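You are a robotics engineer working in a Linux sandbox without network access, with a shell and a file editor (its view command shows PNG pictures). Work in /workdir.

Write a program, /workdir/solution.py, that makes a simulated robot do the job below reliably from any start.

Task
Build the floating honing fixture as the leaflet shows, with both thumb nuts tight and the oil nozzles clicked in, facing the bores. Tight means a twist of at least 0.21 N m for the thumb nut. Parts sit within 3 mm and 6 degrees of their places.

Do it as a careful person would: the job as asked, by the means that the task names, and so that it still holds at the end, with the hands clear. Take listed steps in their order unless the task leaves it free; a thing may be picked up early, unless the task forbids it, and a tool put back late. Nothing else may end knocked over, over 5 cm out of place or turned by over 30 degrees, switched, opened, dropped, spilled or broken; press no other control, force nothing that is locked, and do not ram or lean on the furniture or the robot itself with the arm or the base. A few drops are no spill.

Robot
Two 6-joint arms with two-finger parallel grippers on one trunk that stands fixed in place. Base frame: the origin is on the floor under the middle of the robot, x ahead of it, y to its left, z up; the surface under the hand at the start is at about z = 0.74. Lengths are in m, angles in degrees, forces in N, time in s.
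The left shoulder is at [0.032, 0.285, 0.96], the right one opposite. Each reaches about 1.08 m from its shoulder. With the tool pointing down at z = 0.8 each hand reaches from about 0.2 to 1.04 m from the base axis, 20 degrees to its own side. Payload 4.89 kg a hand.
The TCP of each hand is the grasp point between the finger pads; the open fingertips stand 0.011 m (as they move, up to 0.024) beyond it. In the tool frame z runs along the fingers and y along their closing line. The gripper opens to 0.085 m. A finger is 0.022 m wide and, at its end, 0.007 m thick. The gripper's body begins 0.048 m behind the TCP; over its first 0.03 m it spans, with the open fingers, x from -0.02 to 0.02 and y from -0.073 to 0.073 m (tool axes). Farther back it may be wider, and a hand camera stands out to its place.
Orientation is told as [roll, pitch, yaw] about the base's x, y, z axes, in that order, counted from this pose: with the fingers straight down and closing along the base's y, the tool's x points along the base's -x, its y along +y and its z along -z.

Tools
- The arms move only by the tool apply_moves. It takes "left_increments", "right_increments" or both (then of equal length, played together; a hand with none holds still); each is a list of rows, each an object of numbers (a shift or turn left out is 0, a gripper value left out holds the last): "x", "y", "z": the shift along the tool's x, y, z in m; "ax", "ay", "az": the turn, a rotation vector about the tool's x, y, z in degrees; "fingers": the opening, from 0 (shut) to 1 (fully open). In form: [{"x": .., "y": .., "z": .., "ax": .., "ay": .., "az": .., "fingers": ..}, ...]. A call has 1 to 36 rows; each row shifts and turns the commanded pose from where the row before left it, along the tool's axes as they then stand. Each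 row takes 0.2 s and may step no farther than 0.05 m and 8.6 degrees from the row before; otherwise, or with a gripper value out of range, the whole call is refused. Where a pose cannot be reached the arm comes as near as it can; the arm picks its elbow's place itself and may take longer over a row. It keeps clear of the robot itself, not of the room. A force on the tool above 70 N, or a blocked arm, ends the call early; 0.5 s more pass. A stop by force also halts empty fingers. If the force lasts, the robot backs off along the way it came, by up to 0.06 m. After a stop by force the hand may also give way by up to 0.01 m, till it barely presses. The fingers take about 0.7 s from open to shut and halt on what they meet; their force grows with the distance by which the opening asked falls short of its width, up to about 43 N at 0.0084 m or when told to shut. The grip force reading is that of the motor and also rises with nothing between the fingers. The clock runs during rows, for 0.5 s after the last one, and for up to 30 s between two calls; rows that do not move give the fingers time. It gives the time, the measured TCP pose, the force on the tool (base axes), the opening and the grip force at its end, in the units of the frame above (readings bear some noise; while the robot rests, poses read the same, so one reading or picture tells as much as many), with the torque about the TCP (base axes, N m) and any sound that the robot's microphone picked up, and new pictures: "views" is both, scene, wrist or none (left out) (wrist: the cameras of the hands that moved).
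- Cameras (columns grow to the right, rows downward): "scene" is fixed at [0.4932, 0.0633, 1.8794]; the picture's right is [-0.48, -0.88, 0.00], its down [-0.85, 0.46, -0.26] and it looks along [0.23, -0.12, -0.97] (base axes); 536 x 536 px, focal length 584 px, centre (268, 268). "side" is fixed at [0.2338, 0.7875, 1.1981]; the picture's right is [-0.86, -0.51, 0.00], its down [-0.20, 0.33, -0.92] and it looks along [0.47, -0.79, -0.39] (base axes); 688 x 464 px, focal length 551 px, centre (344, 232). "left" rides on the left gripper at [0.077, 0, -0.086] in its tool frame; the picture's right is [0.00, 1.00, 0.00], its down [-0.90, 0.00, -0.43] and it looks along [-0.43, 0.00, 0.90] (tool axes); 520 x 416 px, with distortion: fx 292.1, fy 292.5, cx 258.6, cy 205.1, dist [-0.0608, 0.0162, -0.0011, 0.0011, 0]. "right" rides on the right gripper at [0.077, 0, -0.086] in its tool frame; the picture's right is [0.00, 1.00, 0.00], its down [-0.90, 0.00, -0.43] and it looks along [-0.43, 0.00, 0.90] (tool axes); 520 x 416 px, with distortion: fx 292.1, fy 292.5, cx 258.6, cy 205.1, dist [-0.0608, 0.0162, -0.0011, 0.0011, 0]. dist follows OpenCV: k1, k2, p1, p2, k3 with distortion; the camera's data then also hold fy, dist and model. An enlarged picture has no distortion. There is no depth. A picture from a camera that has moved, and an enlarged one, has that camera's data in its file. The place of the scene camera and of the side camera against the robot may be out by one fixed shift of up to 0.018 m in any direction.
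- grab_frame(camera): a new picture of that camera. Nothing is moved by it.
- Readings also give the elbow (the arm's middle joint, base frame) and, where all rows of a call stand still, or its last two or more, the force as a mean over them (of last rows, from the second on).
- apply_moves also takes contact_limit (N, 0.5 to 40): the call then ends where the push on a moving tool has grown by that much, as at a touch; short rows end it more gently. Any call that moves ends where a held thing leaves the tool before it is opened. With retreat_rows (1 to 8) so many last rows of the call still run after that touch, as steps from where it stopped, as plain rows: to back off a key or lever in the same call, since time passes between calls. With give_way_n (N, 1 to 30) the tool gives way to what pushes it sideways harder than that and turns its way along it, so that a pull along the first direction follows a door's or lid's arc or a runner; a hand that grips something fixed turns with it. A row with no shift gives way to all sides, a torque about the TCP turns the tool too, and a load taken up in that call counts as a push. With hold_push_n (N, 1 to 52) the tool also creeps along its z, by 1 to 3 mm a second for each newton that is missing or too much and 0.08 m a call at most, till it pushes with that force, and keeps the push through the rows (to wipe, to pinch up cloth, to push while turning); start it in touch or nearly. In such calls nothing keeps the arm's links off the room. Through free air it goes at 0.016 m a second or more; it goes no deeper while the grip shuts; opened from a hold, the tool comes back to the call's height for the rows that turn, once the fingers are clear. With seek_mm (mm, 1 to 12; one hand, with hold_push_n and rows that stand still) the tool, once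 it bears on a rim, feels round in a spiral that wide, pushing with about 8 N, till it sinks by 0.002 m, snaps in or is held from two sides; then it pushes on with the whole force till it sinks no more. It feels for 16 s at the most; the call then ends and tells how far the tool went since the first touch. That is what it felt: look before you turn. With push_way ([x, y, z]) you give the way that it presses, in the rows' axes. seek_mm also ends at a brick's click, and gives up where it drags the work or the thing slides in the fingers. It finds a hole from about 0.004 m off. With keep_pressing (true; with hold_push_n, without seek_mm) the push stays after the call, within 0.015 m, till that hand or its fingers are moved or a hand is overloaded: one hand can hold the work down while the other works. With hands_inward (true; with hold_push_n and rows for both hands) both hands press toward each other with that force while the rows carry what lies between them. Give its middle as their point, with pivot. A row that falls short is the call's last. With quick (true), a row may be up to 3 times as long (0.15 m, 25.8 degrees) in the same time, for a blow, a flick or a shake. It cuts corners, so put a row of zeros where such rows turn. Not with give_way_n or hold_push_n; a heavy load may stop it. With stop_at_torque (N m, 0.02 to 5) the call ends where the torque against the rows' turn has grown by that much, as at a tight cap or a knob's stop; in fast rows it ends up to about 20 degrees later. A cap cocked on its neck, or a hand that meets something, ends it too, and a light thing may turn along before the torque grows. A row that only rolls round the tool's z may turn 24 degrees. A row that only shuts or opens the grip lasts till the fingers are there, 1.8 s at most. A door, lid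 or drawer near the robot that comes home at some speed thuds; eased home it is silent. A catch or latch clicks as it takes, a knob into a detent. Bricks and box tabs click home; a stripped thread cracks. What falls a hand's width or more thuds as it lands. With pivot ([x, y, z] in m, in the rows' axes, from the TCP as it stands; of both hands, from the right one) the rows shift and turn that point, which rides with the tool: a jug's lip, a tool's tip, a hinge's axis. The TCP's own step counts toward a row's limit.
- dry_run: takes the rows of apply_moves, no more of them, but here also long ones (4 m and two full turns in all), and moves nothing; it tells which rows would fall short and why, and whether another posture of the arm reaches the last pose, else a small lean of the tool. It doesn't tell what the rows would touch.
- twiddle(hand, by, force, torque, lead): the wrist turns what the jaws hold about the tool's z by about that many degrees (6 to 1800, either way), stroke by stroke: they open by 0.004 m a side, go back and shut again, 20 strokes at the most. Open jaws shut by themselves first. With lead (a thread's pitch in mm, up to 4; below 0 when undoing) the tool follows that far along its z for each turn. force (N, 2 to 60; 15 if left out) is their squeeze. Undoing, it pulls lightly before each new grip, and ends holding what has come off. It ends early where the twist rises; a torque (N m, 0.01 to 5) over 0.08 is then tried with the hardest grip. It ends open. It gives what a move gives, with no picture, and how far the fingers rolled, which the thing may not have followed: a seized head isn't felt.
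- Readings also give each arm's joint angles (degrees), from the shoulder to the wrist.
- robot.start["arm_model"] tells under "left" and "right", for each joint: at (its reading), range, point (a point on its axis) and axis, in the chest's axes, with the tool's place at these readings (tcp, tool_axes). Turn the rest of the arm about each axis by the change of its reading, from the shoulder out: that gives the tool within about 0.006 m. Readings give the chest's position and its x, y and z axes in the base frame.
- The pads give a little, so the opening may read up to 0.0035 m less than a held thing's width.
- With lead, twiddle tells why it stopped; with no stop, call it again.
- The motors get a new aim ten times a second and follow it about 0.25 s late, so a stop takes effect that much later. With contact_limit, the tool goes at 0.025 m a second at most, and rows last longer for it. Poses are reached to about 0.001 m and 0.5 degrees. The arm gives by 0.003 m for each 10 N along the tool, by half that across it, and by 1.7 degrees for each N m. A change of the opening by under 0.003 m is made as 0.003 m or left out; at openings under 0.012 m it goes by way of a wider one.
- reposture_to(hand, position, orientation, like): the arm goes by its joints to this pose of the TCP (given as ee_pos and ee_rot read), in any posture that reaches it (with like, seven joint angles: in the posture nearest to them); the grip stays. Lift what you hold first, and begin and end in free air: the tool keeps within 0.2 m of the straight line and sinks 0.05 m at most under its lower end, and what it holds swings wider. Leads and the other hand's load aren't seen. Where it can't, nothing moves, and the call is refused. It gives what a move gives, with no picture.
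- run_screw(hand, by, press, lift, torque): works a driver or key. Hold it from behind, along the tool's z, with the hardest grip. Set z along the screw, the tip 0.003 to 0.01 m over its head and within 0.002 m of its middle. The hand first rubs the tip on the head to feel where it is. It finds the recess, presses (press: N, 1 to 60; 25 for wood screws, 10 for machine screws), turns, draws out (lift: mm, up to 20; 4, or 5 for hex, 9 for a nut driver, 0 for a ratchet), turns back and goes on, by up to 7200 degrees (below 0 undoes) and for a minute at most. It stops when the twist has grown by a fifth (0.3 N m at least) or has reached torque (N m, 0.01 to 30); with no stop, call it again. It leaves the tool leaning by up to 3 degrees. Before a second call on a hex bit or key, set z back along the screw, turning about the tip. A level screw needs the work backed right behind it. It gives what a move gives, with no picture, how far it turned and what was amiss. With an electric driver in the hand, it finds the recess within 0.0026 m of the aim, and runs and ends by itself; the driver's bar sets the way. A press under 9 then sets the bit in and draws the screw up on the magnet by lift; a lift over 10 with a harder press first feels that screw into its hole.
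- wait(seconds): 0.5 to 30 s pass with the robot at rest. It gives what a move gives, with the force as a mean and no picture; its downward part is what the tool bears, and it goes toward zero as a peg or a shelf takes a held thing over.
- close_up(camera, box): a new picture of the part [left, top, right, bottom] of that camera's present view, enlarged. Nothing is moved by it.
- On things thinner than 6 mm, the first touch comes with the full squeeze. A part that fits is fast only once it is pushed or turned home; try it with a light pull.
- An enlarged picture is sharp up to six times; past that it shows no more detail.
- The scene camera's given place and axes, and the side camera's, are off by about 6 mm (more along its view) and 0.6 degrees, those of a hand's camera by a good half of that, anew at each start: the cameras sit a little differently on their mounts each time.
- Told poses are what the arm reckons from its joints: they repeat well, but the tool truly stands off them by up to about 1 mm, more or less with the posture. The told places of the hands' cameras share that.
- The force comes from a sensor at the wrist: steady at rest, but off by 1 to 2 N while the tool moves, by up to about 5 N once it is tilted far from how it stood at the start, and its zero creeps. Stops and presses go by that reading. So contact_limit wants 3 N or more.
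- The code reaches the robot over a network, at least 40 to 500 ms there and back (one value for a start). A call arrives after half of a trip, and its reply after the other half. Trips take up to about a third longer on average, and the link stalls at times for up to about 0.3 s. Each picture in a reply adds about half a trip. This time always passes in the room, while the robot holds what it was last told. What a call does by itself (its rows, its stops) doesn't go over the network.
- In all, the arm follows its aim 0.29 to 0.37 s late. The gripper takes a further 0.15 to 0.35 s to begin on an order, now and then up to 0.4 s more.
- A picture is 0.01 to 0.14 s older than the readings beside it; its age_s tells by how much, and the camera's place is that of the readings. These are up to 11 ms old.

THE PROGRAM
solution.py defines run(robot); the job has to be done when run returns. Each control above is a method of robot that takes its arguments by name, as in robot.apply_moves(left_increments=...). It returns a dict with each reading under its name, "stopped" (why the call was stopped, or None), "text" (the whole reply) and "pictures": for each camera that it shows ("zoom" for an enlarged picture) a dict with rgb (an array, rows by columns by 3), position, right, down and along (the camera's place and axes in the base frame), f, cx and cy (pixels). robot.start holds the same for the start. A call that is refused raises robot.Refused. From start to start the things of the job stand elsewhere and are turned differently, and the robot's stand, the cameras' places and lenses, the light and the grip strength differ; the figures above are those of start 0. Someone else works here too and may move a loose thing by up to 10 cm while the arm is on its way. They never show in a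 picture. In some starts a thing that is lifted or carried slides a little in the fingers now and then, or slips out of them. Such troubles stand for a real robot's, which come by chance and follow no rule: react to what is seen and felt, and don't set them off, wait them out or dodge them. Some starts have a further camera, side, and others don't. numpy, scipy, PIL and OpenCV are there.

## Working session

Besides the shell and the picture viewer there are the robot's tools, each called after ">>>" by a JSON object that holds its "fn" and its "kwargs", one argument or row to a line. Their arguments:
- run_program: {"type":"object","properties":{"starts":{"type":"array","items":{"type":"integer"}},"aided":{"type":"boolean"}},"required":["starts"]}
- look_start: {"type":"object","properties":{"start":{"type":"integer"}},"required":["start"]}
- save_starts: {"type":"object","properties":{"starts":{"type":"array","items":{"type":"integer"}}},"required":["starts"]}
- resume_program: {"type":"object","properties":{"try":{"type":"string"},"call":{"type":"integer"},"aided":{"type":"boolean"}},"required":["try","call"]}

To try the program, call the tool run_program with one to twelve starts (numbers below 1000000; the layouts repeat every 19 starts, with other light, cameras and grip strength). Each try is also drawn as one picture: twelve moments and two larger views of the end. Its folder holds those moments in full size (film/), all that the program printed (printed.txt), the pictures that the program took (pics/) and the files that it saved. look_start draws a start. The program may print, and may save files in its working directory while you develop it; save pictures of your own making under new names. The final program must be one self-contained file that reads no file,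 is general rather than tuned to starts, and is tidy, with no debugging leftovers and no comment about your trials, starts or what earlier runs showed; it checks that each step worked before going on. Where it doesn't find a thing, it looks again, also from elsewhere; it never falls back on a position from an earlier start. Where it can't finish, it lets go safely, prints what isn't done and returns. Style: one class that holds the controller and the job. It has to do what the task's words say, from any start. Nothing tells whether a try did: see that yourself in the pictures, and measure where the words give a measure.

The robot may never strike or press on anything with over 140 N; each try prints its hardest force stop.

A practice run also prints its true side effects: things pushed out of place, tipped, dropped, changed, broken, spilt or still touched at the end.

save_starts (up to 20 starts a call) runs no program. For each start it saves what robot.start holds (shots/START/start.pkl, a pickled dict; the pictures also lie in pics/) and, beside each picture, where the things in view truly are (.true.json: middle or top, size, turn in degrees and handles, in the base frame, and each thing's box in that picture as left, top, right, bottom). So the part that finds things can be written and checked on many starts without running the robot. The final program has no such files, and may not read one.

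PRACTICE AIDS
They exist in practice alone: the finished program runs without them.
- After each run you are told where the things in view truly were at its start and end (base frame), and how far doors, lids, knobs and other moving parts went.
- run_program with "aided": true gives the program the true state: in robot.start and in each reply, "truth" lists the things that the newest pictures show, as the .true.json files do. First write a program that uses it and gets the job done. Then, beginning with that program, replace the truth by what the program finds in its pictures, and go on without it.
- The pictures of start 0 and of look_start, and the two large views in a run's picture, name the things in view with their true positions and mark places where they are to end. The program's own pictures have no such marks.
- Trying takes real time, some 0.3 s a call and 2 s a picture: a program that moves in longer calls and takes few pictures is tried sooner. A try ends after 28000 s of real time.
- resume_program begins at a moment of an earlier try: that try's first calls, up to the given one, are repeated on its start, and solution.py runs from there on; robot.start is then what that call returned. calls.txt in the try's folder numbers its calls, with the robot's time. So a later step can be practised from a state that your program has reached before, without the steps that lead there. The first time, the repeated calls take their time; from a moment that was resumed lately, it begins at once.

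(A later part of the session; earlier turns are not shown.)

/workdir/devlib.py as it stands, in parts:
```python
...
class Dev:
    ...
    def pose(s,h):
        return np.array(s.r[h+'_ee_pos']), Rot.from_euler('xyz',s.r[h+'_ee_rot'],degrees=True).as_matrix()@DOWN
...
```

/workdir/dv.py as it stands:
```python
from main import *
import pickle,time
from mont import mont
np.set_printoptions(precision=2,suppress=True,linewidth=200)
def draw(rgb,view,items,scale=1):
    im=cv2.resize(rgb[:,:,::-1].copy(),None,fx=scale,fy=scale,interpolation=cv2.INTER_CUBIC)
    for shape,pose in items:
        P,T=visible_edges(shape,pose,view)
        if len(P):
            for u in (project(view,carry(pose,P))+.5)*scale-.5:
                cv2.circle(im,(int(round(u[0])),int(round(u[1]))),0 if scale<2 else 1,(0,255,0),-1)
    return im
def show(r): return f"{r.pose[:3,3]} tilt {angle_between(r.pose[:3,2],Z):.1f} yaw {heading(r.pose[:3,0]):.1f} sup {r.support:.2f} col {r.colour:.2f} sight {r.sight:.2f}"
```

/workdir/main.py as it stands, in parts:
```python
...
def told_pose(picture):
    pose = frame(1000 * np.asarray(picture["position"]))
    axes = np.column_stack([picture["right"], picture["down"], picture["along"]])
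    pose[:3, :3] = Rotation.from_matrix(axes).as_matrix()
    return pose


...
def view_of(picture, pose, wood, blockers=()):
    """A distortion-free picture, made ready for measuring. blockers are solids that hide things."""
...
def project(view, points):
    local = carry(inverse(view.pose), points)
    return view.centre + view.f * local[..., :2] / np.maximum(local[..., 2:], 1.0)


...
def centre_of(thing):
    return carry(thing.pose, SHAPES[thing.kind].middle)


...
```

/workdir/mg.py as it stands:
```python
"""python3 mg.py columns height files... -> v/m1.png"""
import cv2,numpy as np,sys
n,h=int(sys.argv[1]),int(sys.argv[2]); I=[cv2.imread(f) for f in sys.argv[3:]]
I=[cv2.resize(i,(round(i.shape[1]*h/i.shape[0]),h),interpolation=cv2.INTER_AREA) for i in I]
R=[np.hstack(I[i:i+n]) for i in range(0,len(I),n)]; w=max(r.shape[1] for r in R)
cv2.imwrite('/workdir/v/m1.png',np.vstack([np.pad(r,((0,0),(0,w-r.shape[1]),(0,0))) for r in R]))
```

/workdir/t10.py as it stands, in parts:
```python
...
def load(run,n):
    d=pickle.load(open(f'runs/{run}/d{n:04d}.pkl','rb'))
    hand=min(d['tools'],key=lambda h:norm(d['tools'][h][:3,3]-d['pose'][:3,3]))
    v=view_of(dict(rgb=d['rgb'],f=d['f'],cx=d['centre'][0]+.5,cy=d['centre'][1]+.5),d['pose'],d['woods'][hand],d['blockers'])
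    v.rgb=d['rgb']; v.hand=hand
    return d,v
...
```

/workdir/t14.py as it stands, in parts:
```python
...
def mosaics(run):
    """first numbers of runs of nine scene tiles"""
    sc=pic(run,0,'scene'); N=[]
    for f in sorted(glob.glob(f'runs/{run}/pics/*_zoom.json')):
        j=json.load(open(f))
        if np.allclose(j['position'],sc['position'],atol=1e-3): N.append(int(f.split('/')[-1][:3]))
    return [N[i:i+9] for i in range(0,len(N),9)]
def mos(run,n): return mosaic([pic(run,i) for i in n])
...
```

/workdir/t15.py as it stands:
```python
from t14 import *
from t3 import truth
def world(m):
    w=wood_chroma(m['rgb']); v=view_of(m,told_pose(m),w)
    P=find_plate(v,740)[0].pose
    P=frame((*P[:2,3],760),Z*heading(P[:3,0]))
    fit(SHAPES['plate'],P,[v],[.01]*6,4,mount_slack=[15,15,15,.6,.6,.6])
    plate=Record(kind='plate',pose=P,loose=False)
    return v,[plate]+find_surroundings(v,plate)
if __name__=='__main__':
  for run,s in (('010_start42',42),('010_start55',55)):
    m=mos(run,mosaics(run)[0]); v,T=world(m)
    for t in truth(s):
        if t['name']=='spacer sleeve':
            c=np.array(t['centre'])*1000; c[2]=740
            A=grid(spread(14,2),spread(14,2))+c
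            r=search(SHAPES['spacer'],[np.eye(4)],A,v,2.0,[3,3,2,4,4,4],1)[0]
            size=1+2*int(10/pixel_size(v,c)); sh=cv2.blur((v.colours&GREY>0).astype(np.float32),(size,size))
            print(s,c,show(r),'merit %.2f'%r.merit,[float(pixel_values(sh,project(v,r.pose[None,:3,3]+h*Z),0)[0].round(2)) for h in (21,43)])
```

View /workdir/v/m1.png

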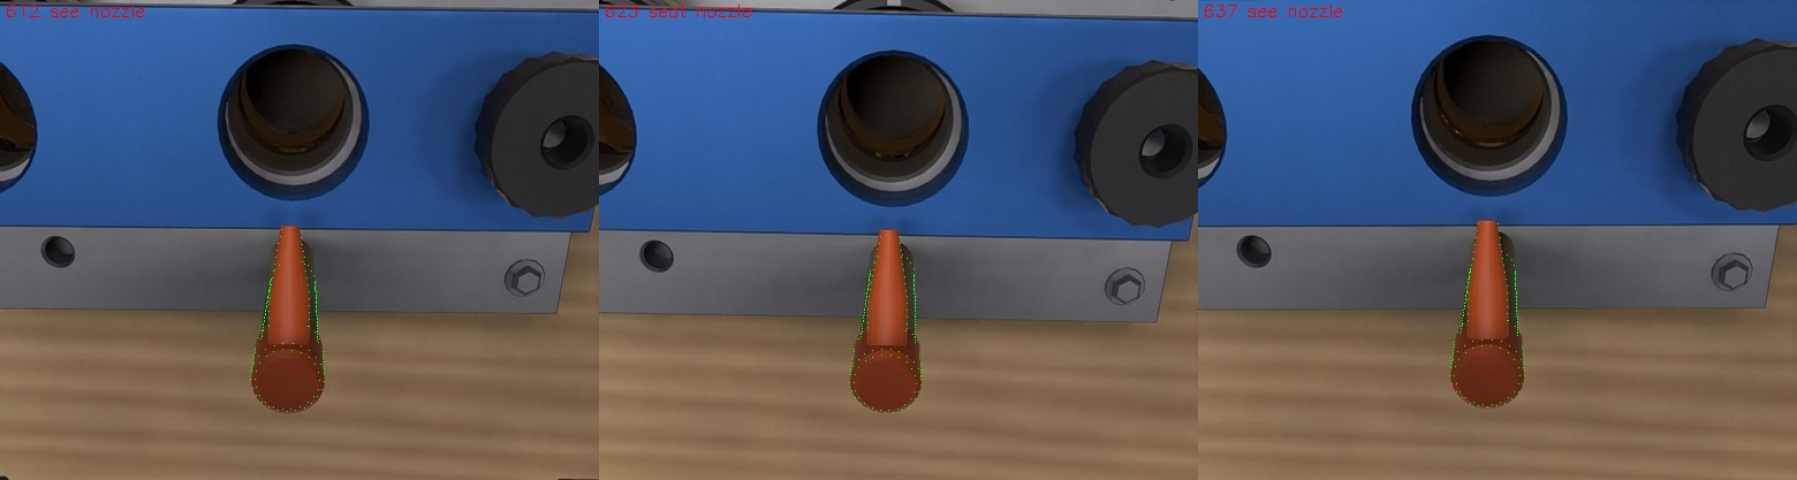

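```bash
cd /workdir && for f in runs/01[0-6]*/log.txt; do echo "== $f"; grep -E "nozzle" $f | grep -v -E "survey|lack" | cut -c1-150; done | tail -230
```

```text
[456 1227s] hold nozzle shift [-0.6  0.1  0.1] [-0.2 -0.   0.3] sup=0.87 col=0.95 sig=0.86 mer=0.84
[460 1234s] IN nozzle off [ 0.2 -0.1  4.5] cost 0.7 [906.   87.4 843.2] tilt10.0 yaw-179.7 F [1.4, -0.3, 0.2]
[467 1246s] SEAT left nozzle [-4.7 -0.3 -0.1] tilt0.9 yaw-1.0 sup=0.78 col=0.98 sig=0.80 mer=0.77
[472 1262s] inspect right nozzle [ 880.9 -138.   745.9] tilt89.1 yaw74.3 moved [0.1 0.5 0. ] sup=0.80 col=0.99 sig=0.92 mer=0.80
[472 1262s] GRASP right nozzle ('stem', 0, 38, 0, 0) cost 1.4 open 28
[478 1272s] hold nozzle shift [-0.7 -0.9  0.6] [-1.8 -0.4 -0.4] sup=0.86 col=0.99 sig=0.77 mer=0.85
[481 1283s] hold nozzle shift [ 3.1  1.7 -2.5] [2.8 2.2 0.3] sup=0.81 col=0.98 sig=0.73 mer=0.80
[492 1308s] hold nozzle shift [-10.2  -0.3   6.8] [-0.1 -9.7 -1.9] sup=0.67 col=0.93 sig=0.86 mer=0.64
[497 1315s] IN nozzle off [ 0.3 -0.6  5.2] cost 3.4 [910.   13.3 848.3] tilt10.5 yaw178.1 F [1.7, -0.3, 1.0]
[505 1336s] !!! the nozzle does not click in
[514 1358s] ASIDE nozzle [745.4 -45.2 745.9] tilt89.1 yaw-175.7
[528 1379s] inspect left nozzle [725.6 -26.9 745.9] tilt89.1 yaw-38.2 moved [0.2 1.4 0.8] sup=0.69 col=0.99 sig=0.91 mer=0.69
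[528 1379s] GRASP left nozzle ('stem', 0, 38, 0, 0) cost 0.2 open 28
[534 1390s] hold nozzle shift [-0.6  0.2  0.9] [ 3.  -0.3  0.3] sup=0.76 col=0.99 sig=0.81 mer=0.75
[537 1402s] hold nozzle shift [-1.   0.4 -1. ] [-4.   0.3 -0.1] sup=0.88 col=0.96 sig=0.77 mer=0.85
[548 1427s] hold nozzle shift [-9.9 -1.3 12.4] [ 0.2 -7.8 -0.5] sup=0.70 col=0.95 sig=0.81 mer=0.67
[552 1434s] IN nozzle off [ 0.5 -0.6  2.1] cost 5.4 [906.1  13.9 855.3] tilt12.3 yaw179.6 F [0.2, 0.9, 1.1]
[560 1454s] !!! the nozzle does not click in
[569 1475s] ASIDE nozzle [746.3 -11.3 745.9] tilt89.1 yaw-145.4
[582 1496s] inspect left nozzle [698.6  -6.1 745.9] tilt89.1 yaw-59.5 moved [0.9 0.9 0.8] sup=0.69 col=0.99 sig=0.92 mer=0.69
[582 1496s] GRASP left nozzle ('stem', 0, 38, 0, 0) cost 0.2 open 28
[588 1506s] hold nozzle shift [-0.2 -0.1  1. ] [ 3.7 -0.2 -0. ] sup=0.76 col=0.98 sig=0.81 mer=0.75
[589 1510s] !!! the nozzle has slipped out of the left hand
[603 1532s] inspect left nozzle [637.1  -9.5 745.9] tilt89.1 yaw-79.0 moved [0.8 0.7 1.1] sup=0.73 col=0.99 sig=0.91 mer=0.72
[603 1532s] GRASP left nozzle ('stem', 0, 38, 0, 0) cost 0.2 open 28
[609 1542s] hold nozzle shift [-0.7 -0.5  1.4] [ 4.2 -0.5 -0.2] sup=0.77 col=0.98 sig=0.80 mer=0.76
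[612 1553s] hold nozzle shift [-1.1  1.1 -1.1] [-4.5  0.7  0. ] sup=0.89 col=0.96 sig=0.78 mer=0.86
[625 1580s] hold nozzle shift [-8.5 -1.3  9.9] [-0.1 -7.5 -0. ] sup=0.66 col=0.93 sig=0.80 mer=0.63
[630 1588s] IN nozzle off [ 0.5 -0.7  4.2] cost 5.3 [907.4  14.2 853.4] tilt12.5 yaw-179.7 F [0.0, 0.5, 1.4]
[638 1608s] !!! the nozzle does not click in
[647 1629s] ASIDE nozzle [745.5 -11.  745.9] tilt89.1 yaw-145.5
[660 1650s] inspect left nozzle [717.  -49.6 745.9] tilt89.1 yaw-61.4 moved [0.7 1.3 1.2] sup=0.70 col=0.99 sig=0.92 mer=0.70
[660 1650s] GRASP left nozzle ('stem', 0, 38, 0, 0) cost 0.3 open 28
[666 1661s] hold nozzle shift [-0.3 -1.1  1.6] [ 5.4 -0.6 -0. ] sup=0.76 col=0.97 sig=0.81 mer=0.75
[669 1672s] hold nozzle shift [-0.7  0.8 -1.3] [-6.2  0.6 -0. ] sup=0.86 col=0.97 sig=0.78 mer=0.84
[680 1697s] hold nozzle shift [-8.1 -0.7  5.9] [ -0.2 -10.2   0.2] sup=0.69 col=0.92 sig=0.80 mer=0.65
[681 1697s] !!! the nozzle cannot be put in as it is held
[689 1717s] ASIDE nozzle [746.1  -8.3 745.9] tilt89.1 yaw-141.8
[703 1738s] inspect right nozzle [722.5 -17.4 745.9] tilt89.1 yaw-153.8 moved [0.7 0.3 0.1] sup=0.82 col=0.99 sig=0.92 mer=0.81
[703 1738s] GRASP right nozzle ('stem', 0, 38, 0, 0) cost 0.3 open 28
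[709 1749s] hold nozzle shift [0.1 1.1 0. ] [ 0.7 -0.3  0.2] sup=0.87 col=0.98 sig=0.82 mer=0.86
[712 1757s] hold nozzle shift [ 0.9  0.6 -0.8] [-0.1  0.3 -0. ] sup=0.86 col=0.97 sig=0.76 mer=0.85
[723 1782s] hold nozzle shift [-10.1   0.5   7.1] [  0.2 -10.2   1.4] sup=0.62 col=0.92 sig=0.86 mer=0.58
[727 1788s] IN nozzle off [-0.5 -0.   5. ] cost 3.4 [907.4  13.6 848.7] tilt10.0 yaw-178.3 F [1.3, 0.0, 0.9]
[735 1809s] !!! the nozzle does not click in
[744 1832s] ASIDE nozzle [745.  -45.6 745.9] tilt89.1 yaw-175.3
[758 1853s] inspect left nozzle [745.6 -20.1 745.9] tilt89.1 yaw-26.8 moved [-0.6  1.2  1.3] sup=0.79 col=0.99 sig=0.95 mer=0.78
[758 1853s] GRASP left nozzle ('stem', 20, 38, 180, 0) cost 2.0 open 28
[769 1876s] ASIDE nozzle [679.2 -35.9 745.9] tilt89.1 yaw-26.9
[771 1884s] inspect left nozzle [678.5 -35.5 745.9] tilt89.1 yaw-27.4 moved [-0.7  0.3  0. ] sup=0.68 col=0.99 sig=0.92 mer=0.67
[771 1884s] GRASP left nozzle ('stem', 0, 38, 0, 0) cost 0.1 open 28
[777 1895s] hold nozzle shift [-0.5  1.   0.8] [ 2.7 -0.2  0.3] sup=0.75 col=0.98 sig=0.81 mer=0.74
[780 1908s] hold nozzle shift [-1.6 -0.  -0.9] [-3.7  0.2 -0.3] sup=0.88 col=0.95 sig=0.78 mer=0.85
[791 1934s] hold nozzle shift [-8.3 -0.5  9.9] [-0.4 -8.3 -2.1] sup=0.66 col=0.93 sig=0.84 mer=0.63
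[796 1941s] IN nozzle off [-0.2  0.2  4.1] cost 10.0 [910.1  13.4 852.3] tilt11.6 yaw177.7 F [0.2, 1.4, 1.2]
[804 1960s] !!! the nozzle does not click in
[813 1981s] ASIDE nozzle [746.  -11.3 745.9] tilt89.1 yaw-145.6
== runs/014_start68/log.txt
[389 1022s] inspect right nozzle [ 826.2 -203.   746.9] tilt89.1 yaw-48.1 moved [ 1.4  0.6 -4.3] sup=0.68 col=0.99 sig=0.96 mer=0.68
[389 1022s] GRASP right nozzle ('stem', 0, 38, 180, 0) cost 0.2 open 28
[397 1034s] hold nozzle shift [-0.2 -1.5 -0.3] [-1.4 -0.2  0.6] sup=0.69 col=0.95 sig=0.85 mer=0.67
[402 1047s] hold nozzle shift [-0.7  1.  -0.8] [ 0.4  0.1 -0. ] sup=0.82 col=0.98 sig=0.71 mer=0.81
[413 1068s] hold nozzle shift [-1.  -0.3  0.1] [-0.2 -0.1 -0.3] sup=0.81 col=0.98 sig=0.79 mer=0.80
[418 1074s] IN nozzle off [0.5 0.  4.4] cost 1.3 [858.5  36.9 842.9] tilt0.0 yaw-180.0 F [-0.2, -0.7, -0.1]
[425 1085s] SEAT left nozzle [-4.3  1.2 -0.7] tilt2.1 yaw-0.2 sup=0.62 col=0.98 sig=0.78 mer=0.61
[430 1100s] inspect right nozzle [907.6 -58.2 746.9] tilt89.1 yaw-8.4 moved [0.1 0.3 0.1] sup=0.73 col=0.99 sig=0.95 mer=0.72
[430 1100s] GRASP right nozzle ('spout', 0, 0, 0) cost 26.7 open 22
[442 1124s] ASIDE nozzle [685.2 -12.9 746.9] tilt89.1 yaw-8.4
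[446 1138s] inspect left nozzle [703.3 -13.4 746.9] tilt89.1 yaw-22.5 moved [18.1 -0.6  0. ] sup=0.64 col=0.99 sig=0.95 mer=0.64
[446 1138s] GRASP left nozzle ('stem', 0, 38, 180, 0) cost 0.8 open 28
[453 1148s] hold nozzle shift [0. 0. 0.] [0. 0. 0.] sup=0.17 col=0.42 sig=0.94 mer=0.10
[453 1148s] !!! the nozzle sits askew in the left hand
[454 1150s] !!! clear the nozzle has slipped out of the left hand
[468 1169s] inspect left nozzle [699.2  -5.6 746.9] tilt89.1 yaw-9.8 moved [-0.9  1.5  0.3] sup=0.69 col=0.99 sig=0.96 mer=0.69
[468 1169s] GRASP left nozzle ('stem', 0, 38, 180, 0) cost 0.4 open 28
[474 1179s] hold nozzle shift [-0.9  0.1 -0.1] [-0.6 -0.2 -0. ] sup=0.62 col=0.97 sig=0.94 mer=0.61
[475 1181s] !!! the nozzle has slipped out of the left hand
[489 1199s] inspect left nozzle [682.3  26.8 746.9] tilt89.1 yaw-7.9 moved [-0.4  2.  -5.7] sup=0.68 col=0.99 sig=0.96 mer=0.67
[489 1199s] GRASP left nozzle ('stem', 0, 38, 180, 0) cost 0.6 open 28
[495 1209s] hold nozzle shift [-0.4  0.6  0.3] [-0.3 -0.  -0.3] sup=0.63 col=0.97 sig=0.94 mer=0.61
[498 1218s] hold nozzle shift [-0.4 -0.4  0.6] [-0.6  0.  -0.7] sup=0.84 col=0.98 sig=0.71 mer=0.83
[509 1243s] hold nozzle shift [-2.1 -1.6  0.2] [ 0.2 -0.8 -0. ] sup=0.78 col=0.98 sig=0.79 mer=0.77
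[514 1249s] IN nozzle off [-0.3  0.1  6.3] cost 1.5 [861.1 -37.8 843.2] tilt1.0 yaw179.7 F [-0.6, 1.0, -1.6]
[523 1264s] SEAT right nozzle [-3.8 -0.1  0. ] tilt0.1 yaw-0.1 sup=0.71 col=0.98 sig=0.79 mer=0.70
== runs/014_start74/log.txt
== runs/015_start63/log.txt
[435 1174s] inspect right nozzle [ 854.1 -308.3  745.9] tilt89.1 yaw-4.5 moved [-0.1  0.8  0.2] sup=0.84 col=0.99 sig=0.92 mer=0.83
[435 1174s] GRASP right nozzle ('stem', 0, 38, 0, 0) cost 0.2 open 28
[441 1186s] hold nozzle shift [-0.2  0.2  1.3] [-1.9 -1.1 -0.4] sup=0.86 col=0.97 sig=0.82 mer=0.85
[445 1200s] hold nozzle shift [ 2.5  1.1 -2.1] [2.5 1.  0.1] sup=0.82 col=0.98 sig=0.74 mer=0.81
[456 1224s] hold nozzle shift [-0.5 -0.2  0.2] [-0.2 -0.1  0.3] sup=0.85 col=0.98 sig=0.86 mer=0.84
[461 1232s] IN nozzle off [ 0.1 -0.3  4.4] cost 0.7 [906.7  87.6 844.1] tilt9.8 yaw-179.4 F [1.8, -0.7, 0.7]
[467 1241s] inspect left nozzle [916.4  87.5 753.7] tilt4.6 yaw-179.8 moved [ 6.4 -0.   0.7] sup=0.79 col=0.98 sig=0.80 mer=0.78
[476 1258s] SEAT left nozzle [-3.3 -0.2 -1.2] tilt1.0 yaw0.5 sup=0.84 col=0.98 sig=0.78 mer=0.83
[481 1274s] inspect right nozzle [ 881.4 -138.   745.9] tilt89.1 yaw74.3 moved [0.6 0.5 0. ] sup=0.78 col=0.99 sig=0.92 mer=0.78
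[481 1274s] GRASP right nozzle ('stem', 0, 38, 0, 0) cost 1.4 open 28
[487 1285s] hold nozzle shift [-0.4 -0.7  0.5] [-0.4 -0.7 -0.6] sup=0.86 col=0.98 sig=0.79 mer=0.84
[491 1296s] hold nozzle shift [ 2.2  1.7 -2.2] [1.5 2.4 0.3] sup=0.83 col=0.97 sig=0.75 mer=0.82
[502 1320s] hold nozzle shift [-1.8 -0.1  5.4] [ 0.3 -3.4  0.8] sup=0.71 col=0.90 sig=0.87 mer=0.66
[507 1328s] IN nozzle off [ 0.1 -0.   5. ] cost 1.1 [907.8  13.5 848.9] tilt16.6 yaw-179.1 F [1.1, 0.2, 1.4]
[513 1337s] inspect left nozzle [908.4  13.5 756.5] tilt0.3 yaw-179.6 moved [0. 0. 0.] sup=0.20 col=0.00 sig=0.78 mer=0.06
[513 1337s] !!! the nozzle is not where it was seen
[527 1361s] inspect right nozzle [925.4  17.2 745.9] tilt89.1 yaw81.1 moved [ -1.2   1.5 -16.2] sup=0.67 col=0.90 sig=0.87 mer=0.62
[527 1361s] GRASP right nozzle ('stem', 20, 46, 180, -10) cost 27.0 open 28
[539 1390s] ASIDE nozzle [683.1  59.4 745.9] tilt89.1 yaw20.8
[541 1392s] inspect right nozzle [667.5  54.  745.9] tilt89.1 yaw19.9 moved [-15.6  -5.4   0. ] sup=0.72 col=0.90 sig=0.94 mer=0.67
[541 1392s] GRASP right nozzle ('stem', 0, 38, 180, 0) cost 0.7 open 28
[547 1404s] hold nozzle shift [ 0.1  0.3 -0.1] [ 1.1 -0.4 -0.3] sup=0.68 col=0.89 sig=0.94 mer=0.63
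[548 1408s] !!! the nozzle has slipped out of the right hand
[562 1430s] inspect left nozzle [690.8  33.4 745.9] tilt89.1 yaw133.0 moved [ 0.5  0.8 -0.2] sup=0.69 col=0.99 sig=0.96 mer=0.69
[562 1430s] GRASP left nozzle ('stem', 0, 38, 180, 0) cost 0.1 open 28
[568 1440s] hold nozzle shift [-0.1 -0.4 -0.4] [ 1.8 -0.2  0.4] sup=0.67 col=0.99 sig=0.94 mer=0.67
[569 1443s] !!! the nozzle has slipped out of the left hand
[583 1465s] inspect left nozzle [678.2  58.4 745.9] tilt89.1 yaw134.8 moved [0.5 0.5 0.2] sup=0.70 col=0.99 sig=0.96 mer=0.70
[583 1465s] GRASP left nozzle ('stem', 0, 38, 180, 0) cost 0.1 open 28
[589 1476s] hold nozzle shift [ 0.2  1.1 -0.3] [ 1.9 -0.1 -0.2] sup=0.67 col=0.99 sig=0.94 mer=0.67
[592 1484s] hold nozzle shift [ 0.8 -1.2  0.5] [-1.2  0.1  0.2] sup=0.89 col=0.93 sig=0.77 mer=0.85
[603 1508s] hold nozzle shift [-18.7  -1.5  13.6] [  0.4 -14.2  -1.4] sup=0.64 col=0.93 sig=0.80 mer=0.61
[604 1508s] !!! the nozzle cannot be put in as it is held
[612 1528s] ASIDE nozzle [749.7  -6.9 745.9] tilt89.1 yaw-138.2
[625 1548s] inspect right nozzle [714.5 -24.8 745.9] tilt89.1 yaw-146.1 moved [ 1.2  0.8 -1.9] sup=0.84 col=0.99 sig=0.92 mer=0.83
[625 1548s] GRASP right nozzle ('stem', 0, 38, 0, 0) cost 0.4 open 28
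[631 1558s] hold nozzle shift [-0.4 -0.3  1.7] [-3.1 -1.2 -0.4] sup=0.87 col=0.98 sig=0.82 mer=0.86
[635 1568s] hold nozzle shift [ 1.4  0.8 -2.7] [4.1 1.2 0.1] sup=0.88 col=0.99 sig=0.75 mer=0.87
[646 1592s] hold nozzle shift [-2.7  0.8  7.8] [ 0.2 -3.   1.1] sup=0.68 col=0.92 sig=0.87 mer=0.64
[649 1598s] IN nozzle off [-0.3 -0.2  3.4] cost 0.9 [905.7  13.2 851.3] tilt17.2 yaw-178.9 F [1.6, -0.6, 1.1]
[655 1607s] inspect left nozzle [908.4  13.2 754.8] tilt0.2 yaw179.7 moved [0. 0. 0.] sup=0.16 col=0.00 sig=0.77 mer=0.05
[655 1607s] !!! the nozzle is not where it was seen
[667 1617s] !!! no nozzle can be gripped
[676 1617s] !!! no nozzle can be gripped
== runs/016_start102/log.txt
[579 1317s] inspect right nozzle [ 786.8 -359.2  746. ] tilt89.1 yaw-145.5 moved [ 0.7  1.7 -0.5] sup=0.75 col=0.99 sig=0.96 mer=0.75
[579 1317s] GRASP right nozzle ('stem', 0, 38, 180, 0) cost 0.1 open 28
[586 1328s] hold nozzle shift [-0.2 -0.  -0.9] [-1.6 -0.6  0. ] sup=0.69 col=0.98 sig=0.95 mer=0.68
[590 1338s] hold nozzle shift [0.4 1.5 1.3] [ 0.8  0.2 -1.8] sup=0.79 col=0.98 sig=0.71 mer=0.78
[601 1360s] hold nozzle shift [1.5 0.7 0.5] [-0.   1.6  0.3] sup=0.87 col=0.98 sig=0.79 mer=0.86
[605 1366s] IN nozzle off [0.2 0.  5.4] cost 0.2 [858.1 136.8 842.6] tilt1.7 yaw-179.5 F [1.9, -0.1, 0.8]
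[612 1376s] inspect left nozzle [868.3 138.3 754.1] tilt6.2 yaw179.4 moved [8.1 0.7 1.3] sup=0.72 col=0.98 sig=0.79 mer=0.71
[623 1393s] SEAT left nozzle [-5.1 -0.6 -0.5] tilt2.8 yaw-0.5 sup=0.70 col=0.98 sig=0.79 mer=0.69
[623 1393s] !!! the nozzle does not sit right
[637 1410s] inspect left nozzle [866.6 137.5 750.6] tilt5.0 yaw179.6 moved [ 1.9 -0.8  2.2] sup=0.80 col=0.98 sig=0.79 mer=0.80
[637 1410s] GRASP left nozzle (0, 180, 0) cost 0.2 open 30
[646 1423s] hold nozzle shift [ 0.8  0.6 -0.2] [-0.   0.1  0.1] sup=0.73 col=0.98 sig=0.79 mer=0.72
[653 1430s] hold nozzle shift [1.2 0.1 0.1] [ 0.2  1.2 -0.1] sup=0.77 col=0.97 sig=0.79 mer=0.75
[659 1438s] hold nozzle shift [ 1.  -0.1  0. ] [0.  0.5 0.1] sup=0.77 col=0.97 sig=0.79 mer=0.75
[663 1444s] !!! the nozzle does not go in
== runs/016_start103/log.txt
[575 1566s] inspect right nozzle [ 809.6 -341.   746.4] tilt89.1 yaw101.1 moved [-0.1  0.9  0.2] sup=0.77 col=0.99 sig=0.92 mer=0.77
[575 1566s] GRASP right nozzle ('stem', 0, 38, 0, 0) cost 0.1 open 28
[581 1580s] hold nozzle shift [-0.1  0.5 -0.2] [ 0.6  0.2 -0.2] sup=0.82 col=0.97 sig=0.81 mer=0.80
[585 1592s] hold nozzle shift [ 1.  -1.4 -1. ] [ 0.  -0.2 -0.1] sup=0.89 col=0.98 sig=0.70 mer=0.88
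[596 1616s] hold nozzle shift [-0.3  0.1 -0.2] [-0.   0.1  0.2] sup=0.87 col=0.98 sig=0.85 mer=0.86
[601 1624s] IN nozzle off [ 0.4 -0.1  4.8] cost 1.3 [859.8  36.8 843.4] tilt0.3 yaw179.8 F [-0.4, -0.2, 0.2]
[608 1636s] SEAT left nozzle [-0.8  0.  -0.9] tilt0.2 yaw-1.2 sup=0.82 col=0.98 sig=0.79 mer=0.81
[610 1641s] inspect left nozzle [ 592.1 -125.1  746.4] tilt89.1 yaw30.8 moved [ 0.  -1.7 -2.6] sup=0.82 col=0.99 sig=0.92 mer=0.81
[610 1641s] GRASP left nozzle ('stem', 0, 38, 0, 0) cost 0.2 open 28
[616 1653s] hold nozzle shift [-0.4 -0.5  0.3] [ 0.2 -0.4  0.1] sup=0.83 col=0.98 sig=0.82 mer=0.82
[620 1666s] hold nozzle shift [ 1.6  0.6 -1.1] [ 0.9  0.5 -0.3] sup=0.87 col=0.98 sig=0.70 mer=0.86
[631 1694s] hold nozzle shift [-0.8  1.5  0. ] [-0.4  0.2  0.3] sup=0.82 col=0.98 sig=0.85 mer=0.81
[636 1702s] IN nozzle off [ 0.7 -0.   5.3] cost 1.2 [858.3 -37.  842.8] tilt0.3 yaw179.9 F [-0.1, 0.1, 0.4]
[643 1713s] SEAT right nozzle [-0.7 -0.3  0.2] tilt0.4 yaw0.4 sup=0.83 col=0.98 sig=0.79 mer=0.82
== runs/016_start112/log.txt
[444 1282s] inspect left nozzle [ 664.1 -130.9  745.9] tilt89.1 yaw124.9 moved [1.1 2.8 0.8] sup=0.79 col=0.99 sig=0.91 mer=0.79
[444 1282s] GRASP left nozzle ('stem', 0, 38, 0, 0) cost 0.3 open 28
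[450 1295s] hold nozzle shift [0.4 0.5 0.8] [-0.1 -1.   0.1] sup=0.84 col=0.97 sig=0.82 mer=0.82
[454 1310s] hold nozzle shift [-0.5 -0.7 -0.6] [0.8 0.7 0.2] sup=0.84 col=0.98 sig=0.71 mer=0.83
[465 1338s] hold nozzle shift [ 0.4 -1.7  0.2] [ 0.4 -0.6 -0.2] sup=0.86 col=0.98 sig=0.79 mer=0.85
[470 1345s] hold nozzle shift [-0.7  0.1  0.2] [ 0.1 -0.3  0.7] sup=0.85 col=0.98 sig=0.84 mer=0.84
[475 1352s] hold nozzle shift [0.1 0.1 0.3] [-0.1  0.   0.1] sup=0.87 col=0.98 sig=0.84 mer=0.86
[480 1360s] IN nozzle off [-0.  -0.3  7.6] cost 2.6 [ 910.6 -137.8  843.1] tilt1.1 yaw-179.6 F [-1.2, -0.1, 0.4]
[487 1372s] inspect right nozzle [ 915.6 -138.8  755.2] tilt4.5 yaw179.9 moved [ 5.2 -0.4  1.1] sup=0.79 col=0.98 sig=0.79 mer=0.78
[499 1394s] SEAT right nozzle [-3.6  0.1 -0.2] tilt1.4 yaw-0.1 sup=0.77 col=0.98 sig=0.78 mer=0.76
[501 1399s] inspect right nozzle [ 645.8 -261.6  745.9] tilt89.1 yaw5.6 moved [0.3 0.5 0.5] sup=0.83 col=0.99 sig=0.92 mer=0.82
[501 1399s] GRASP right nozzle ('stem', 0, 38, 0, 0) cost 0.1 open 28
[511 1422s] ASIDE nozzle [ 513.6 -175.1  745.9] tilt89.1 yaw5.6
[516 1438s] inspect left nozzle [ 513.9 -174.5  745.9] tilt89.1 yaw6.0 moved [0.2 0.6 0. ] sup=0.85 col=0.99 sig=0.92 mer=0.85
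[516 1438s] GRASP left nozzle ('stem', 0, 38, 0, 0) cost 0.0 open 28
[522 1449s] hold nozzle shift [0.2 0.  0.9] [ 1.2 -1.4  0.3] sup=0.85 col=0.96 sig=0.82 mer=0.82
[525 1459s] hold nozzle shift [-0.2 -0.1 -0.9] [-0.1  1.2  0.1] sup=0.86 col=0.99 sig=0.75 mer=0.85
[536 1487s] hold nozzle shift [ 0.8 -1.3  0.5] [ 0.2 -0.1 -0.1] sup=0.84 col=0.85 sig=0.81 mer=0.76
[540 1494s] IN nozzle off [0.6 0.2 4.6] cost 1.1 [908.5 -63.6 844.9] tilt9.8 yaw179.5 F [-0.3, 0.2, 0.7]
[547 1505s] SEAT right nozzle [-2.1  0.1 -0.4] tilt0.8 yaw-0.3 sup=0.85 col=0.98 sig=0.81 mer=0.84
== runs/016_start95/log.txt
== runs/016_start97/log.txt
[451 1286s] inspect right nozzle [ 735.  -174.   746.2] tilt89.1 yaw141.0 moved [-0.2  0.8  0.9] sup=0.79 col=0.99 sig=0.91 mer=0.78
[451 1286s] GRASP right nozzle ('stem', 0, 38, 0, 0) cost 0.2 open 28
[457 1300s] hold nozzle shift [-0.5 -0.9  1.8] [-3.5 -1.2  0.2] sup=0.83 col=0.97 sig=0.76 mer=0.81
[461 1311s] hold nozzle shift [ 1.7  0.7 -2.4] [3.9 1.  0.1] sup=0.85 col=0.98 sig=0.71 mer=0.84
[471 1334s] INJECT nozzle [ 13.9  63.5 182.3]
[471 1334s] !!! dropped on purpose: nozzle
[505 1402s] inspect right nozzle [628.3 113.6 746.2] tilt89.1 yaw102.5 moved [ 0.8 -0.2  0.1] sup=0.76 col=0.99 sig=0.92 mer=0.75
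[505 1402s] GRASP right nozzle ('stem', 0, 38, 0, 0) cost 0.1 open 28
[511 1415s] hold nozzle shift [-0.3  0.5  1.4] [-1.7 -1.1  0.1] sup=0.83 col=0.98 sig=0.83 mer=0.82
[516 1429s] hold nozzle shift [ 2.1 -0.7 -2.7] [ 2.8  1.2 -0.1] sup=0.85 col=0.98 sig=0.71 mer=0.84
[527 1454s] hold nozzle shift [ 0.2 -0.2  0.1] [-0.1  0.  -0.4] sup=0.88 col=0.98 sig=0.84 mer=0.87
[531 1461s] IN nozzle off [0.4 0.2 6.1] cost 0.3 [861.4 136.2 843.2] tilt0.3 yaw179.5 F [-0.1, -0.2, 0.1]
[538 1473s] SEAT left nozzle [-1.   0.2 -0.8] tilt0.7 yaw-0.3 sup=0.82 col=0.98 sig=0.79 mer=0.81
[543 1488s] inspect right nozzle [ 685.5 -185.9  746.2] tilt89.1 yaw-87.8 moved [0.4 0.7 0.2] sup=0.76 col=0.99 sig=0.96 mer=0.76
[543 1488s] GRASP right nozzle ('stem', 0, 38, 180, 0) cost 0.1 open 28
[549 1499s] hold nozzle shift [-0.4 -0.6 -0.9] [-0.8 -0.7  0.3] sup=0.76 col=0.98 sig=0.95 mer=0.74
[552 1510s] hold nozzle shift [ 0.8  0.4 -0.4] [-0.   0.8 -0.4] sup=0.87 col=0.98 sig=0.71 mer=0.86
[563 1535s] hold nozzle shift [-0.3 -0.4 -0. ] [-0.   0.1 -0.1] sup=0.87 col=0.98 sig=0.83 mer=0.86
[566 1542s] IN nozzle off [ 0.5 -0.1  5.4] cost 0.9 [860.1  62.4 843.3] tilt0.4 yaw-180.0 F [-0.1, -0.3, 0.9]
[573 1553s] inspect left nozzle [871.1  62.6 756. ] tilt7.8 yaw179.6 moved [10.   1.   2.5] sup=0.72 col=0.98 sig=0.78 mer=0.71
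[584 1573s] SEAT left nozzle [-2.4  0.1 -0.1] tilt1.5 yaw-0.5 sup=0.77 col=0.98 sig=0.79 mer=0.77
== runs/016_start99/log.txt
[49 119s] inspect left nozzle [803.1 130.1 766.7] tilt89.1 yaw-57.2 moved [-0.5 -1.2  0.6] sup=0.74 col=0.99 sig=0.94 mer=0.73
[49 119s] GRASP left nozzle ('stem', 50, 38, 180, 0) cost 8.1 open 28
[60 144s] ASIDE nozzle [599.3 -75.2 746.7] tilt89.1 yaw-27.7
[471 1326s] inspect right nozzle [601.7 -75.2 746.7] tilt89.1 yaw-26.4 moved [ 2.4 -0.   0. ] sup=0.76 col=0.99 sig=0.92 mer=0.76
[471 1326s] GRASP right nozzle ('stem', 0, 38, 0, 0) cost 0.1 open 28
[477 1339s] hold nozzle shift [-0.5 -2.1  0.8] [ 2.8 -0.3 -0.5] sup=0.84 col=0.98 sig=0.75 mer=0.83
[481 1352s] hold nozzle shift [ 1.8 -0.3 -1.8] [-3.5  0.1 -1.1] sup=0.80 col=0.98 sig=0.71 mer=0.79
[493 1383s] INJECT nozzle [ 31.2   5.  115.7]
[493 1383s] !!! dropped on purpose: nozzle
[527 1448s] inspect right nozzle [ 965.  -198.2  753. ] tilt87.2 yaw-0.8 moved [-1.7  1.4  0.4] sup=0.84 col=0.99 sig=0.91 mer=0.83
[527 1448s] GRASP right nozzle ('stem', 20, 30, 0, 0) cost 4.8 open 28
[533 1460s] hold nozzle shift [-0.6 -0.5  1.2] [-2.6 -0.7 -1.2] sup=0.76 col=0.97 sig=0.76 mer=0.75
[538 1475s] hold nozzle shift [ 1.8  2.6 -1.7] [2.4 1.  3. ] sup=0.70 col=0.98 sig=0.72 mer=0.70
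[549 1499s] hold nozzle shift [-2.8 -1.3 -0.1] [ 0.1 -2.   0.2] sup=0.85 col=0.98 sig=0.78 mer=0.84
[554 1508s] IN nozzle off [ 0.3 -0.2  6.1] cost 0.5 [860.2 137.2 842.8] tilt1.9 yaw-179.7 F [-0.1, 0.5, -2.5]
[561 1520s] inspect left nozzle [863.5 136.1 752.1] tilt1.6 yaw-179.8 moved [ 2.9  0.4 -1.6] sup=0.78 col=0.98 sig=0.79 mer=0.77
[570 1536s] SEAT left nozzle [-5.1 -0.5 -0.3] tilt1.8 yaw0.3 sup=0.67 col=0.98 sig=0.79 mer=0.66
[570 1536s] !!! the nozzle does not sit right
[584 1558s] inspect left nozzle [873.8 136.8 750.1] tilt7.6 yaw-179.5 moved [9.1 0.4 0.8] sup=0.70 col=0.98 sig=0.78 mer=0.69
[584 1558s] GRASP left nozzle (0, 180, 0) cost 0.2 open 30
[592 1571s] hold nozzle shift [-9.7  0.7 -1.4] [-0.7 -7.1 -0. ] sup=0.79 col=0.70 sig=0.80 mer=0.62
[599 1582s] hold nozzle shift [-0.2 -0.5  0.1] [ 0.1 -0.  -0.1] sup=0.77 col=0.98 sig=0.75 mer=0.76
[606 1592s] hold nozzle shift [ 0.7 -0.   0.3] [-0.1  0.5  0. ] sup=0.77 col=0.98 sig=0.75 mer=0.76
[612 1602s] !!! the nozzle does not go in
```

```bash
cd /workdir && tail -42 runs/016_start95/log.txt | cut -c1-220; ls runs/016_start95/ | tail -20; ls runs/016_start95/film | tail; cat t19.py t14.py
```

```text
[305 632s] NEST [(array([-0. ,  0.2,  0.2]), 0.64), (array([-3.6,  0.1, -0.2]), 0.37), (array([ 3.7, -0. , -0.2]), 0.37)] sup=0.64 col=0.83 sig=0.96 mer=0.57
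[307 638s] inspect right spacer [ 623.  -235.6  739.1] tilt0.0 yaw-0.0 moved [ 0.6  1.  -0. ] sup=0.80 col=0.96 sig=0.94 mer=0.78
[307 638s] GRASP right spacer (0, 30, 0, 0) cost 0.1 open 34.0
[311 648s] closed 19.9 of 20.0 F [0.2, -0.6, 1.0] 45.1
[315 653s] hold spacer shift [ 0.2 -0.1 -0. ] [-0.3  0.3 -0. ] sup=0.91 col=0.96 sig=0.94 mer=0.89
[316 653s] plate [0.1 0.4 0. ][ 0. -0.  0.] sup=0.90 col=0.95 sig=0.58 mer=0.87
[320 666s] IN spacer off [ 0.7 -0.2 -0.1] cost 0.7 [ 809.  -142.7  813.2] tilt0.6 yaw-180.0 F [-0.8, -0.8, 6.4]
[325 673s] SEAT right spacer [0.7 0.1 0.5] tilt0.2 yaw-0.0 sup=0.82 col=0.95 sig=0.83 mer=0.79
[325 673s] CHECKPOINT 325
[328 678s] inspect right spacer [ 812.1 -193.9  749. ] tilt90.0 yaw96.0 moved [-0.1  0.5  0. ] sup=0.85 col=0.98 sig=0.89 mer=0.84
[328 678s] !!! no spacer can be gripped
[339 686s] survey [] lack {}
[339 686s] CHECKPOINT 339
[341 706s] NEST [(array([ 0.2, -0.4,  0. ]), 0.64), (array([ 3.8,  0.1, -0. ]), 0.37), (array([-3.2,  0.1, -0.1]), 0.37)] sup=0.64 col=0.81 sig=0.96 mer=0.56
[343 709s] NEST [(array([0.1, 0.1, 0.3]), 0.65), (array([ 3.7,  0.1, -0.3]), 0.37), (array([-3.5,  0.1, -0.2]), 0.36)] sup=0.65 col=0.84 sig=0.96 mer=0.58
[343 709s] !!! no spacer can be gripped
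[354 718s] survey [] lack {}
[354 718s] CHECKPOINT 354
[356 738s] NEST [(array([ 0.3, -0.1,  0.3]), 0.65), (array([ 3.7,  0.1, -0.1]), 0.39), (array([-3.3,  0. , -0.2]), 0.37)] sup=0.65 col=0.80 sig=0.96 mer=0.55
[358 740s] NEST [(array([-0.1,  0.3,  0.2]), 0.65), (array([ 3.5, -0. , -0.2]), 0.38), (array([-3.6,  0.2, -0.1]), 0.38)] sup=0.65 col=0.83 sig=0.96 mer=0.57
[358 740s] !!! no spacer can be gripped
[369 749s] survey [] lack {}
[369 749s] CHECKPOINT 369
[371 770s] NEST [(array([ 0. , -0.3,  0.2]), 0.65), (array([-3.2,  0.1, -0. ]), 0.39), (array([ 3.5,  0.1, -0.3]), 0.38)] sup=0.65 col=0.80 sig=0.96 mer=0.56
[373 772s] NEST [(array([0.1, 0.1, 0.2]), 0.65), (array([ 3.6,  0.1, -0.2]), 0.37), (array([-3.5,  0.1, -0.2]), 0.36)] sup=0.65 col=0.83 sig=0.96 mer=0.57
[373 772s] !!! no spacer can be gripped
[384 781s] survey [] lack {}
[384 781s] CHECKPOINT 384
[387 803s] NEST [(array([ 0.1, -0.2,  0.2]), 0.64), (array([ 3.4,  0. , -0.2]), 0.4), (array([-4.9, -0.4, -0.3]), 0.37)] sup=0.64 col=0.78 sig=0.96 mer=0.54
[389 805s] NEST [(array([-0.2,  0.2,  0.2]), 0.65), (array([-3.5,  0.1,  0.1]), 0.39), (array([ 3.6,  0. , -0.1]), 0.38)] sup=0.65 col=0.83 sig=0.96 mer=0.57
[389 805s] !!! no spacer can be gripped
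[400 814s] survey [] lack {}
[400 814s] CHECKPOINT 400
[403 835s] NEST [(array([ 0.2, -0.3,  0.2]), 0.65), (array([ 3.7,  0. , -0.3]), 0.39), (array([-3.1,  0.2, -0. ]), 0.39)] sup=0.65 col=0.80 sig=0.96 mer=0.56
[405 838s] NEST [(array([-0.1,  0.1,  0.2]), 0.65), (array([ 3.5,  0.1, -0.2]), 0.39), (array([-3.6,  0.1, -0.1]), 0.38)] sup=0.65 col=0.83 sig=0.96 mer=0.57
[405 838s] !!! no spacer can be gripped
[416 847s] survey [] lack {}
[416 847s] CHECKPOINT 416
[419 868s] NEST [(array([ 0.2, -0.3,  0.3]), 0.64), (array([ 3.7,  0.2, -0.2]), 0.4), (array([-3.1,  0.1, -0. ]), 0.39)] sup=0.64 col=0.81 sig=0.96 mer=0.56
[421 870s] NEST [(array([0.1, 0.4, 0.5]), 0.65), (array([ 3.8,  0. , -0.2]), 0.37), (array([-3.4,  0.1, -0.2]), 0.37)] sup=0.65 col=0.83 sig=0.96 mer=0.57
[421 870s] !!! no spacer can be gripped
[423 879s] cpu 129
d0373.pkl
d0373_nest.jpg
d0387.pkl
d0387_nest.jpg
d0389.pkl
d0389_nest.jpg
d0403.pkl
d0403_nest.jpg
d0405.pkl
d0405_nest.jpg
d0419.pkl
d0419_nest.jpg
d0421.pkl
d0421_nest.jpg
film
film.png
log.txt
pics
printed.txt
solution.py
02_74s.png
03_110s.png
04_139s.png
05_206s.png
06_260s.png
07_368s.png
08_462s.png
09_638s.png
10_749s.png
11_879s.png
"""python3 t19.py run mosaic_index checkpoint kind x y : what the survey sees there"""
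from t15 import *
import main
run,idx,ck,kind,x,y=sys.argv[1:7]; c=np.array([float(x),float(y),745])
m=mos(run,mosaics(run)[int(idx)]); ck=pickle.load(open(f'runs/{run}/ck{ck}.pkl','rb'))
v=view_of(m,told_pose(m)@ck['corrections']['scene'],ck['woods']['scene']); col=v.colours.copy()
old=main.find_parts
def spy(k,*a):
    F=old(k,*a)
    if k==kind:
        for f in F[:4]: print(k,a[-1],show(f),'%.2f'%f.merit)
    return F
main.find_parts=spy
L=find_loose_parts(v,[t for t in ck['things'] if not t.loose],ck['table'])
print([(p.kind,round(float(p.merit),2),*centre_of(p).round().astype(int).tolist()) for p in L if p.kind==kind or norm(centre_of(p)-c)<60])
u=project(v,c[None])[0].astype(int); sl=(slice(max(0,u[1]-100),u[1]+100),slice(max(0,u[0]-120),u[0]+120))
k=col[sl]; K=np.dstack([(k&GREY>0)*255,(k&WOOD>0)*110+(k&BRASS>0)*145,(k&(BRASS|ORANGE)>0)*255]).astype(np.uint8)
cv2.imwrite(sys.argv[7] if len(sys.argv)>7 else 'v/m1.png',cv2.resize(np.hstack([m['rgb'][sl][:,:,::-1],K]),None,fx=2,fy=2))
from dv import *
import json,glob,sys
def pic(run,n,name='zoom'):
    p=json.load(open(f'runs/{run}/pics/{n:03d}_{name}.json')); p['rgb']=cv2.imread(f'runs/{run}/pics/{n:03d}_{name}.png')[:,:,::-1].copy(); return p
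def mosaics(run):
    """first numbers of runs of nine scene tiles"""
    sc=pic(run,0,'scene'); N=[]
    for f in sorted(glob.glob(f'runs/{run}/pics/*_zoom.json')):
        j=json.load(open(f))
        if np.allclose(j['position'],sc['position'],atol=1e-3): N.append(int(f.split('/')[-1][:3]))
    return [N[i:i+9] for i in range(0,len(N),9)]
def mos(run,n): return mosaic([pic(run,i) for i in n])
if __name__=='__main__':
    ims=[]
    for run in ('010_start42','010_start55'):
        N=mosaics(run); print(N)
        m=mos(run,N[0]); print(m['rgb'].shape); ims.append(m['rgb'][:,:,::-1])
        cv2.imwrite(f'v/mos_{run}.png',ims[-1])
```

```bash
cd /workdir && python3 - <<'E'
from t14 import *
run='016_start95'
m=mos(run,mosaics(run)[-1]); im=m['rgb'][:,:,::-1]
ck=pickle.load(open(f'runs/{run}/ck416.pkl','rb'))
v=view_of(m,told_pose(m)@ck['corrections']['scene'],ck['woods']['scene'])
u=project(v,np.array([[820,-170,745.]]))[0].astype(int)
cv2.imwrite('v/a.png',cv2.resize(im[max(0,u[1]-150):u[1]+150,max(0,u[0]-200):u[0]+200],None,fx=2,fy=2))
for t in ck['things']:
    print(t.kind,t.loose,centre_of(t).round(0),t.pose[:3,2].round(2),getattr(t,'measured',None))
E
python3 mg.py 2 560 v/a.png runs/016_start95/d0328*.jpg
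```

```text
plate False [821. -51. 782.] [0. 0. 1.] None
leaflet False [1103. -115.  877.] [ 0. -0.  1.] None
rest False [954. 209. 747.] [-0.  0.  1.] None
holder False [ 960. -302.  747.] [-0. -0.  1.] None
guide sleeve False [809. -14. 757.] [0. 0. 1.] True
guide sleeve False [809. -88. 757.] [0. 0. 1.] True
float ring False [809. -14. 767.] [0. 0. 1.] True
float ring False [809. -88. 767.] [0. 0. 1.] True
nest False [809. -14. 780.] [0. 0. 1.] True
nest False [809. -88. 780.] [0. 0. 1.] True
bushing False [809. -88. 791.] [0. 0. 1.] True
bushing False [809. -14. 791.] [0. 0. 1.] True
spacer False [ 809. -143.  781.] [0. 0. 1.] True
bridge True [892. 301. 757.] [-0.02  0.33  0.94] False
nozzle True [ 957. -203.  745.] [ 0.91 -0.41  0.01] False
nozzle True [ 702. -307.  746.] [ 0.91 -0.42  0.02] False
thumb nut True [ 877. -362.  749.] [ 0.03 -0.03  1.  ] False
thumb nut True [ 856. -220.  749.] [ 0.04 -0.01  1.  ] False
spacer True [ 834. -192.  749.] [ 0.99  0.1  -0.  ] True
```

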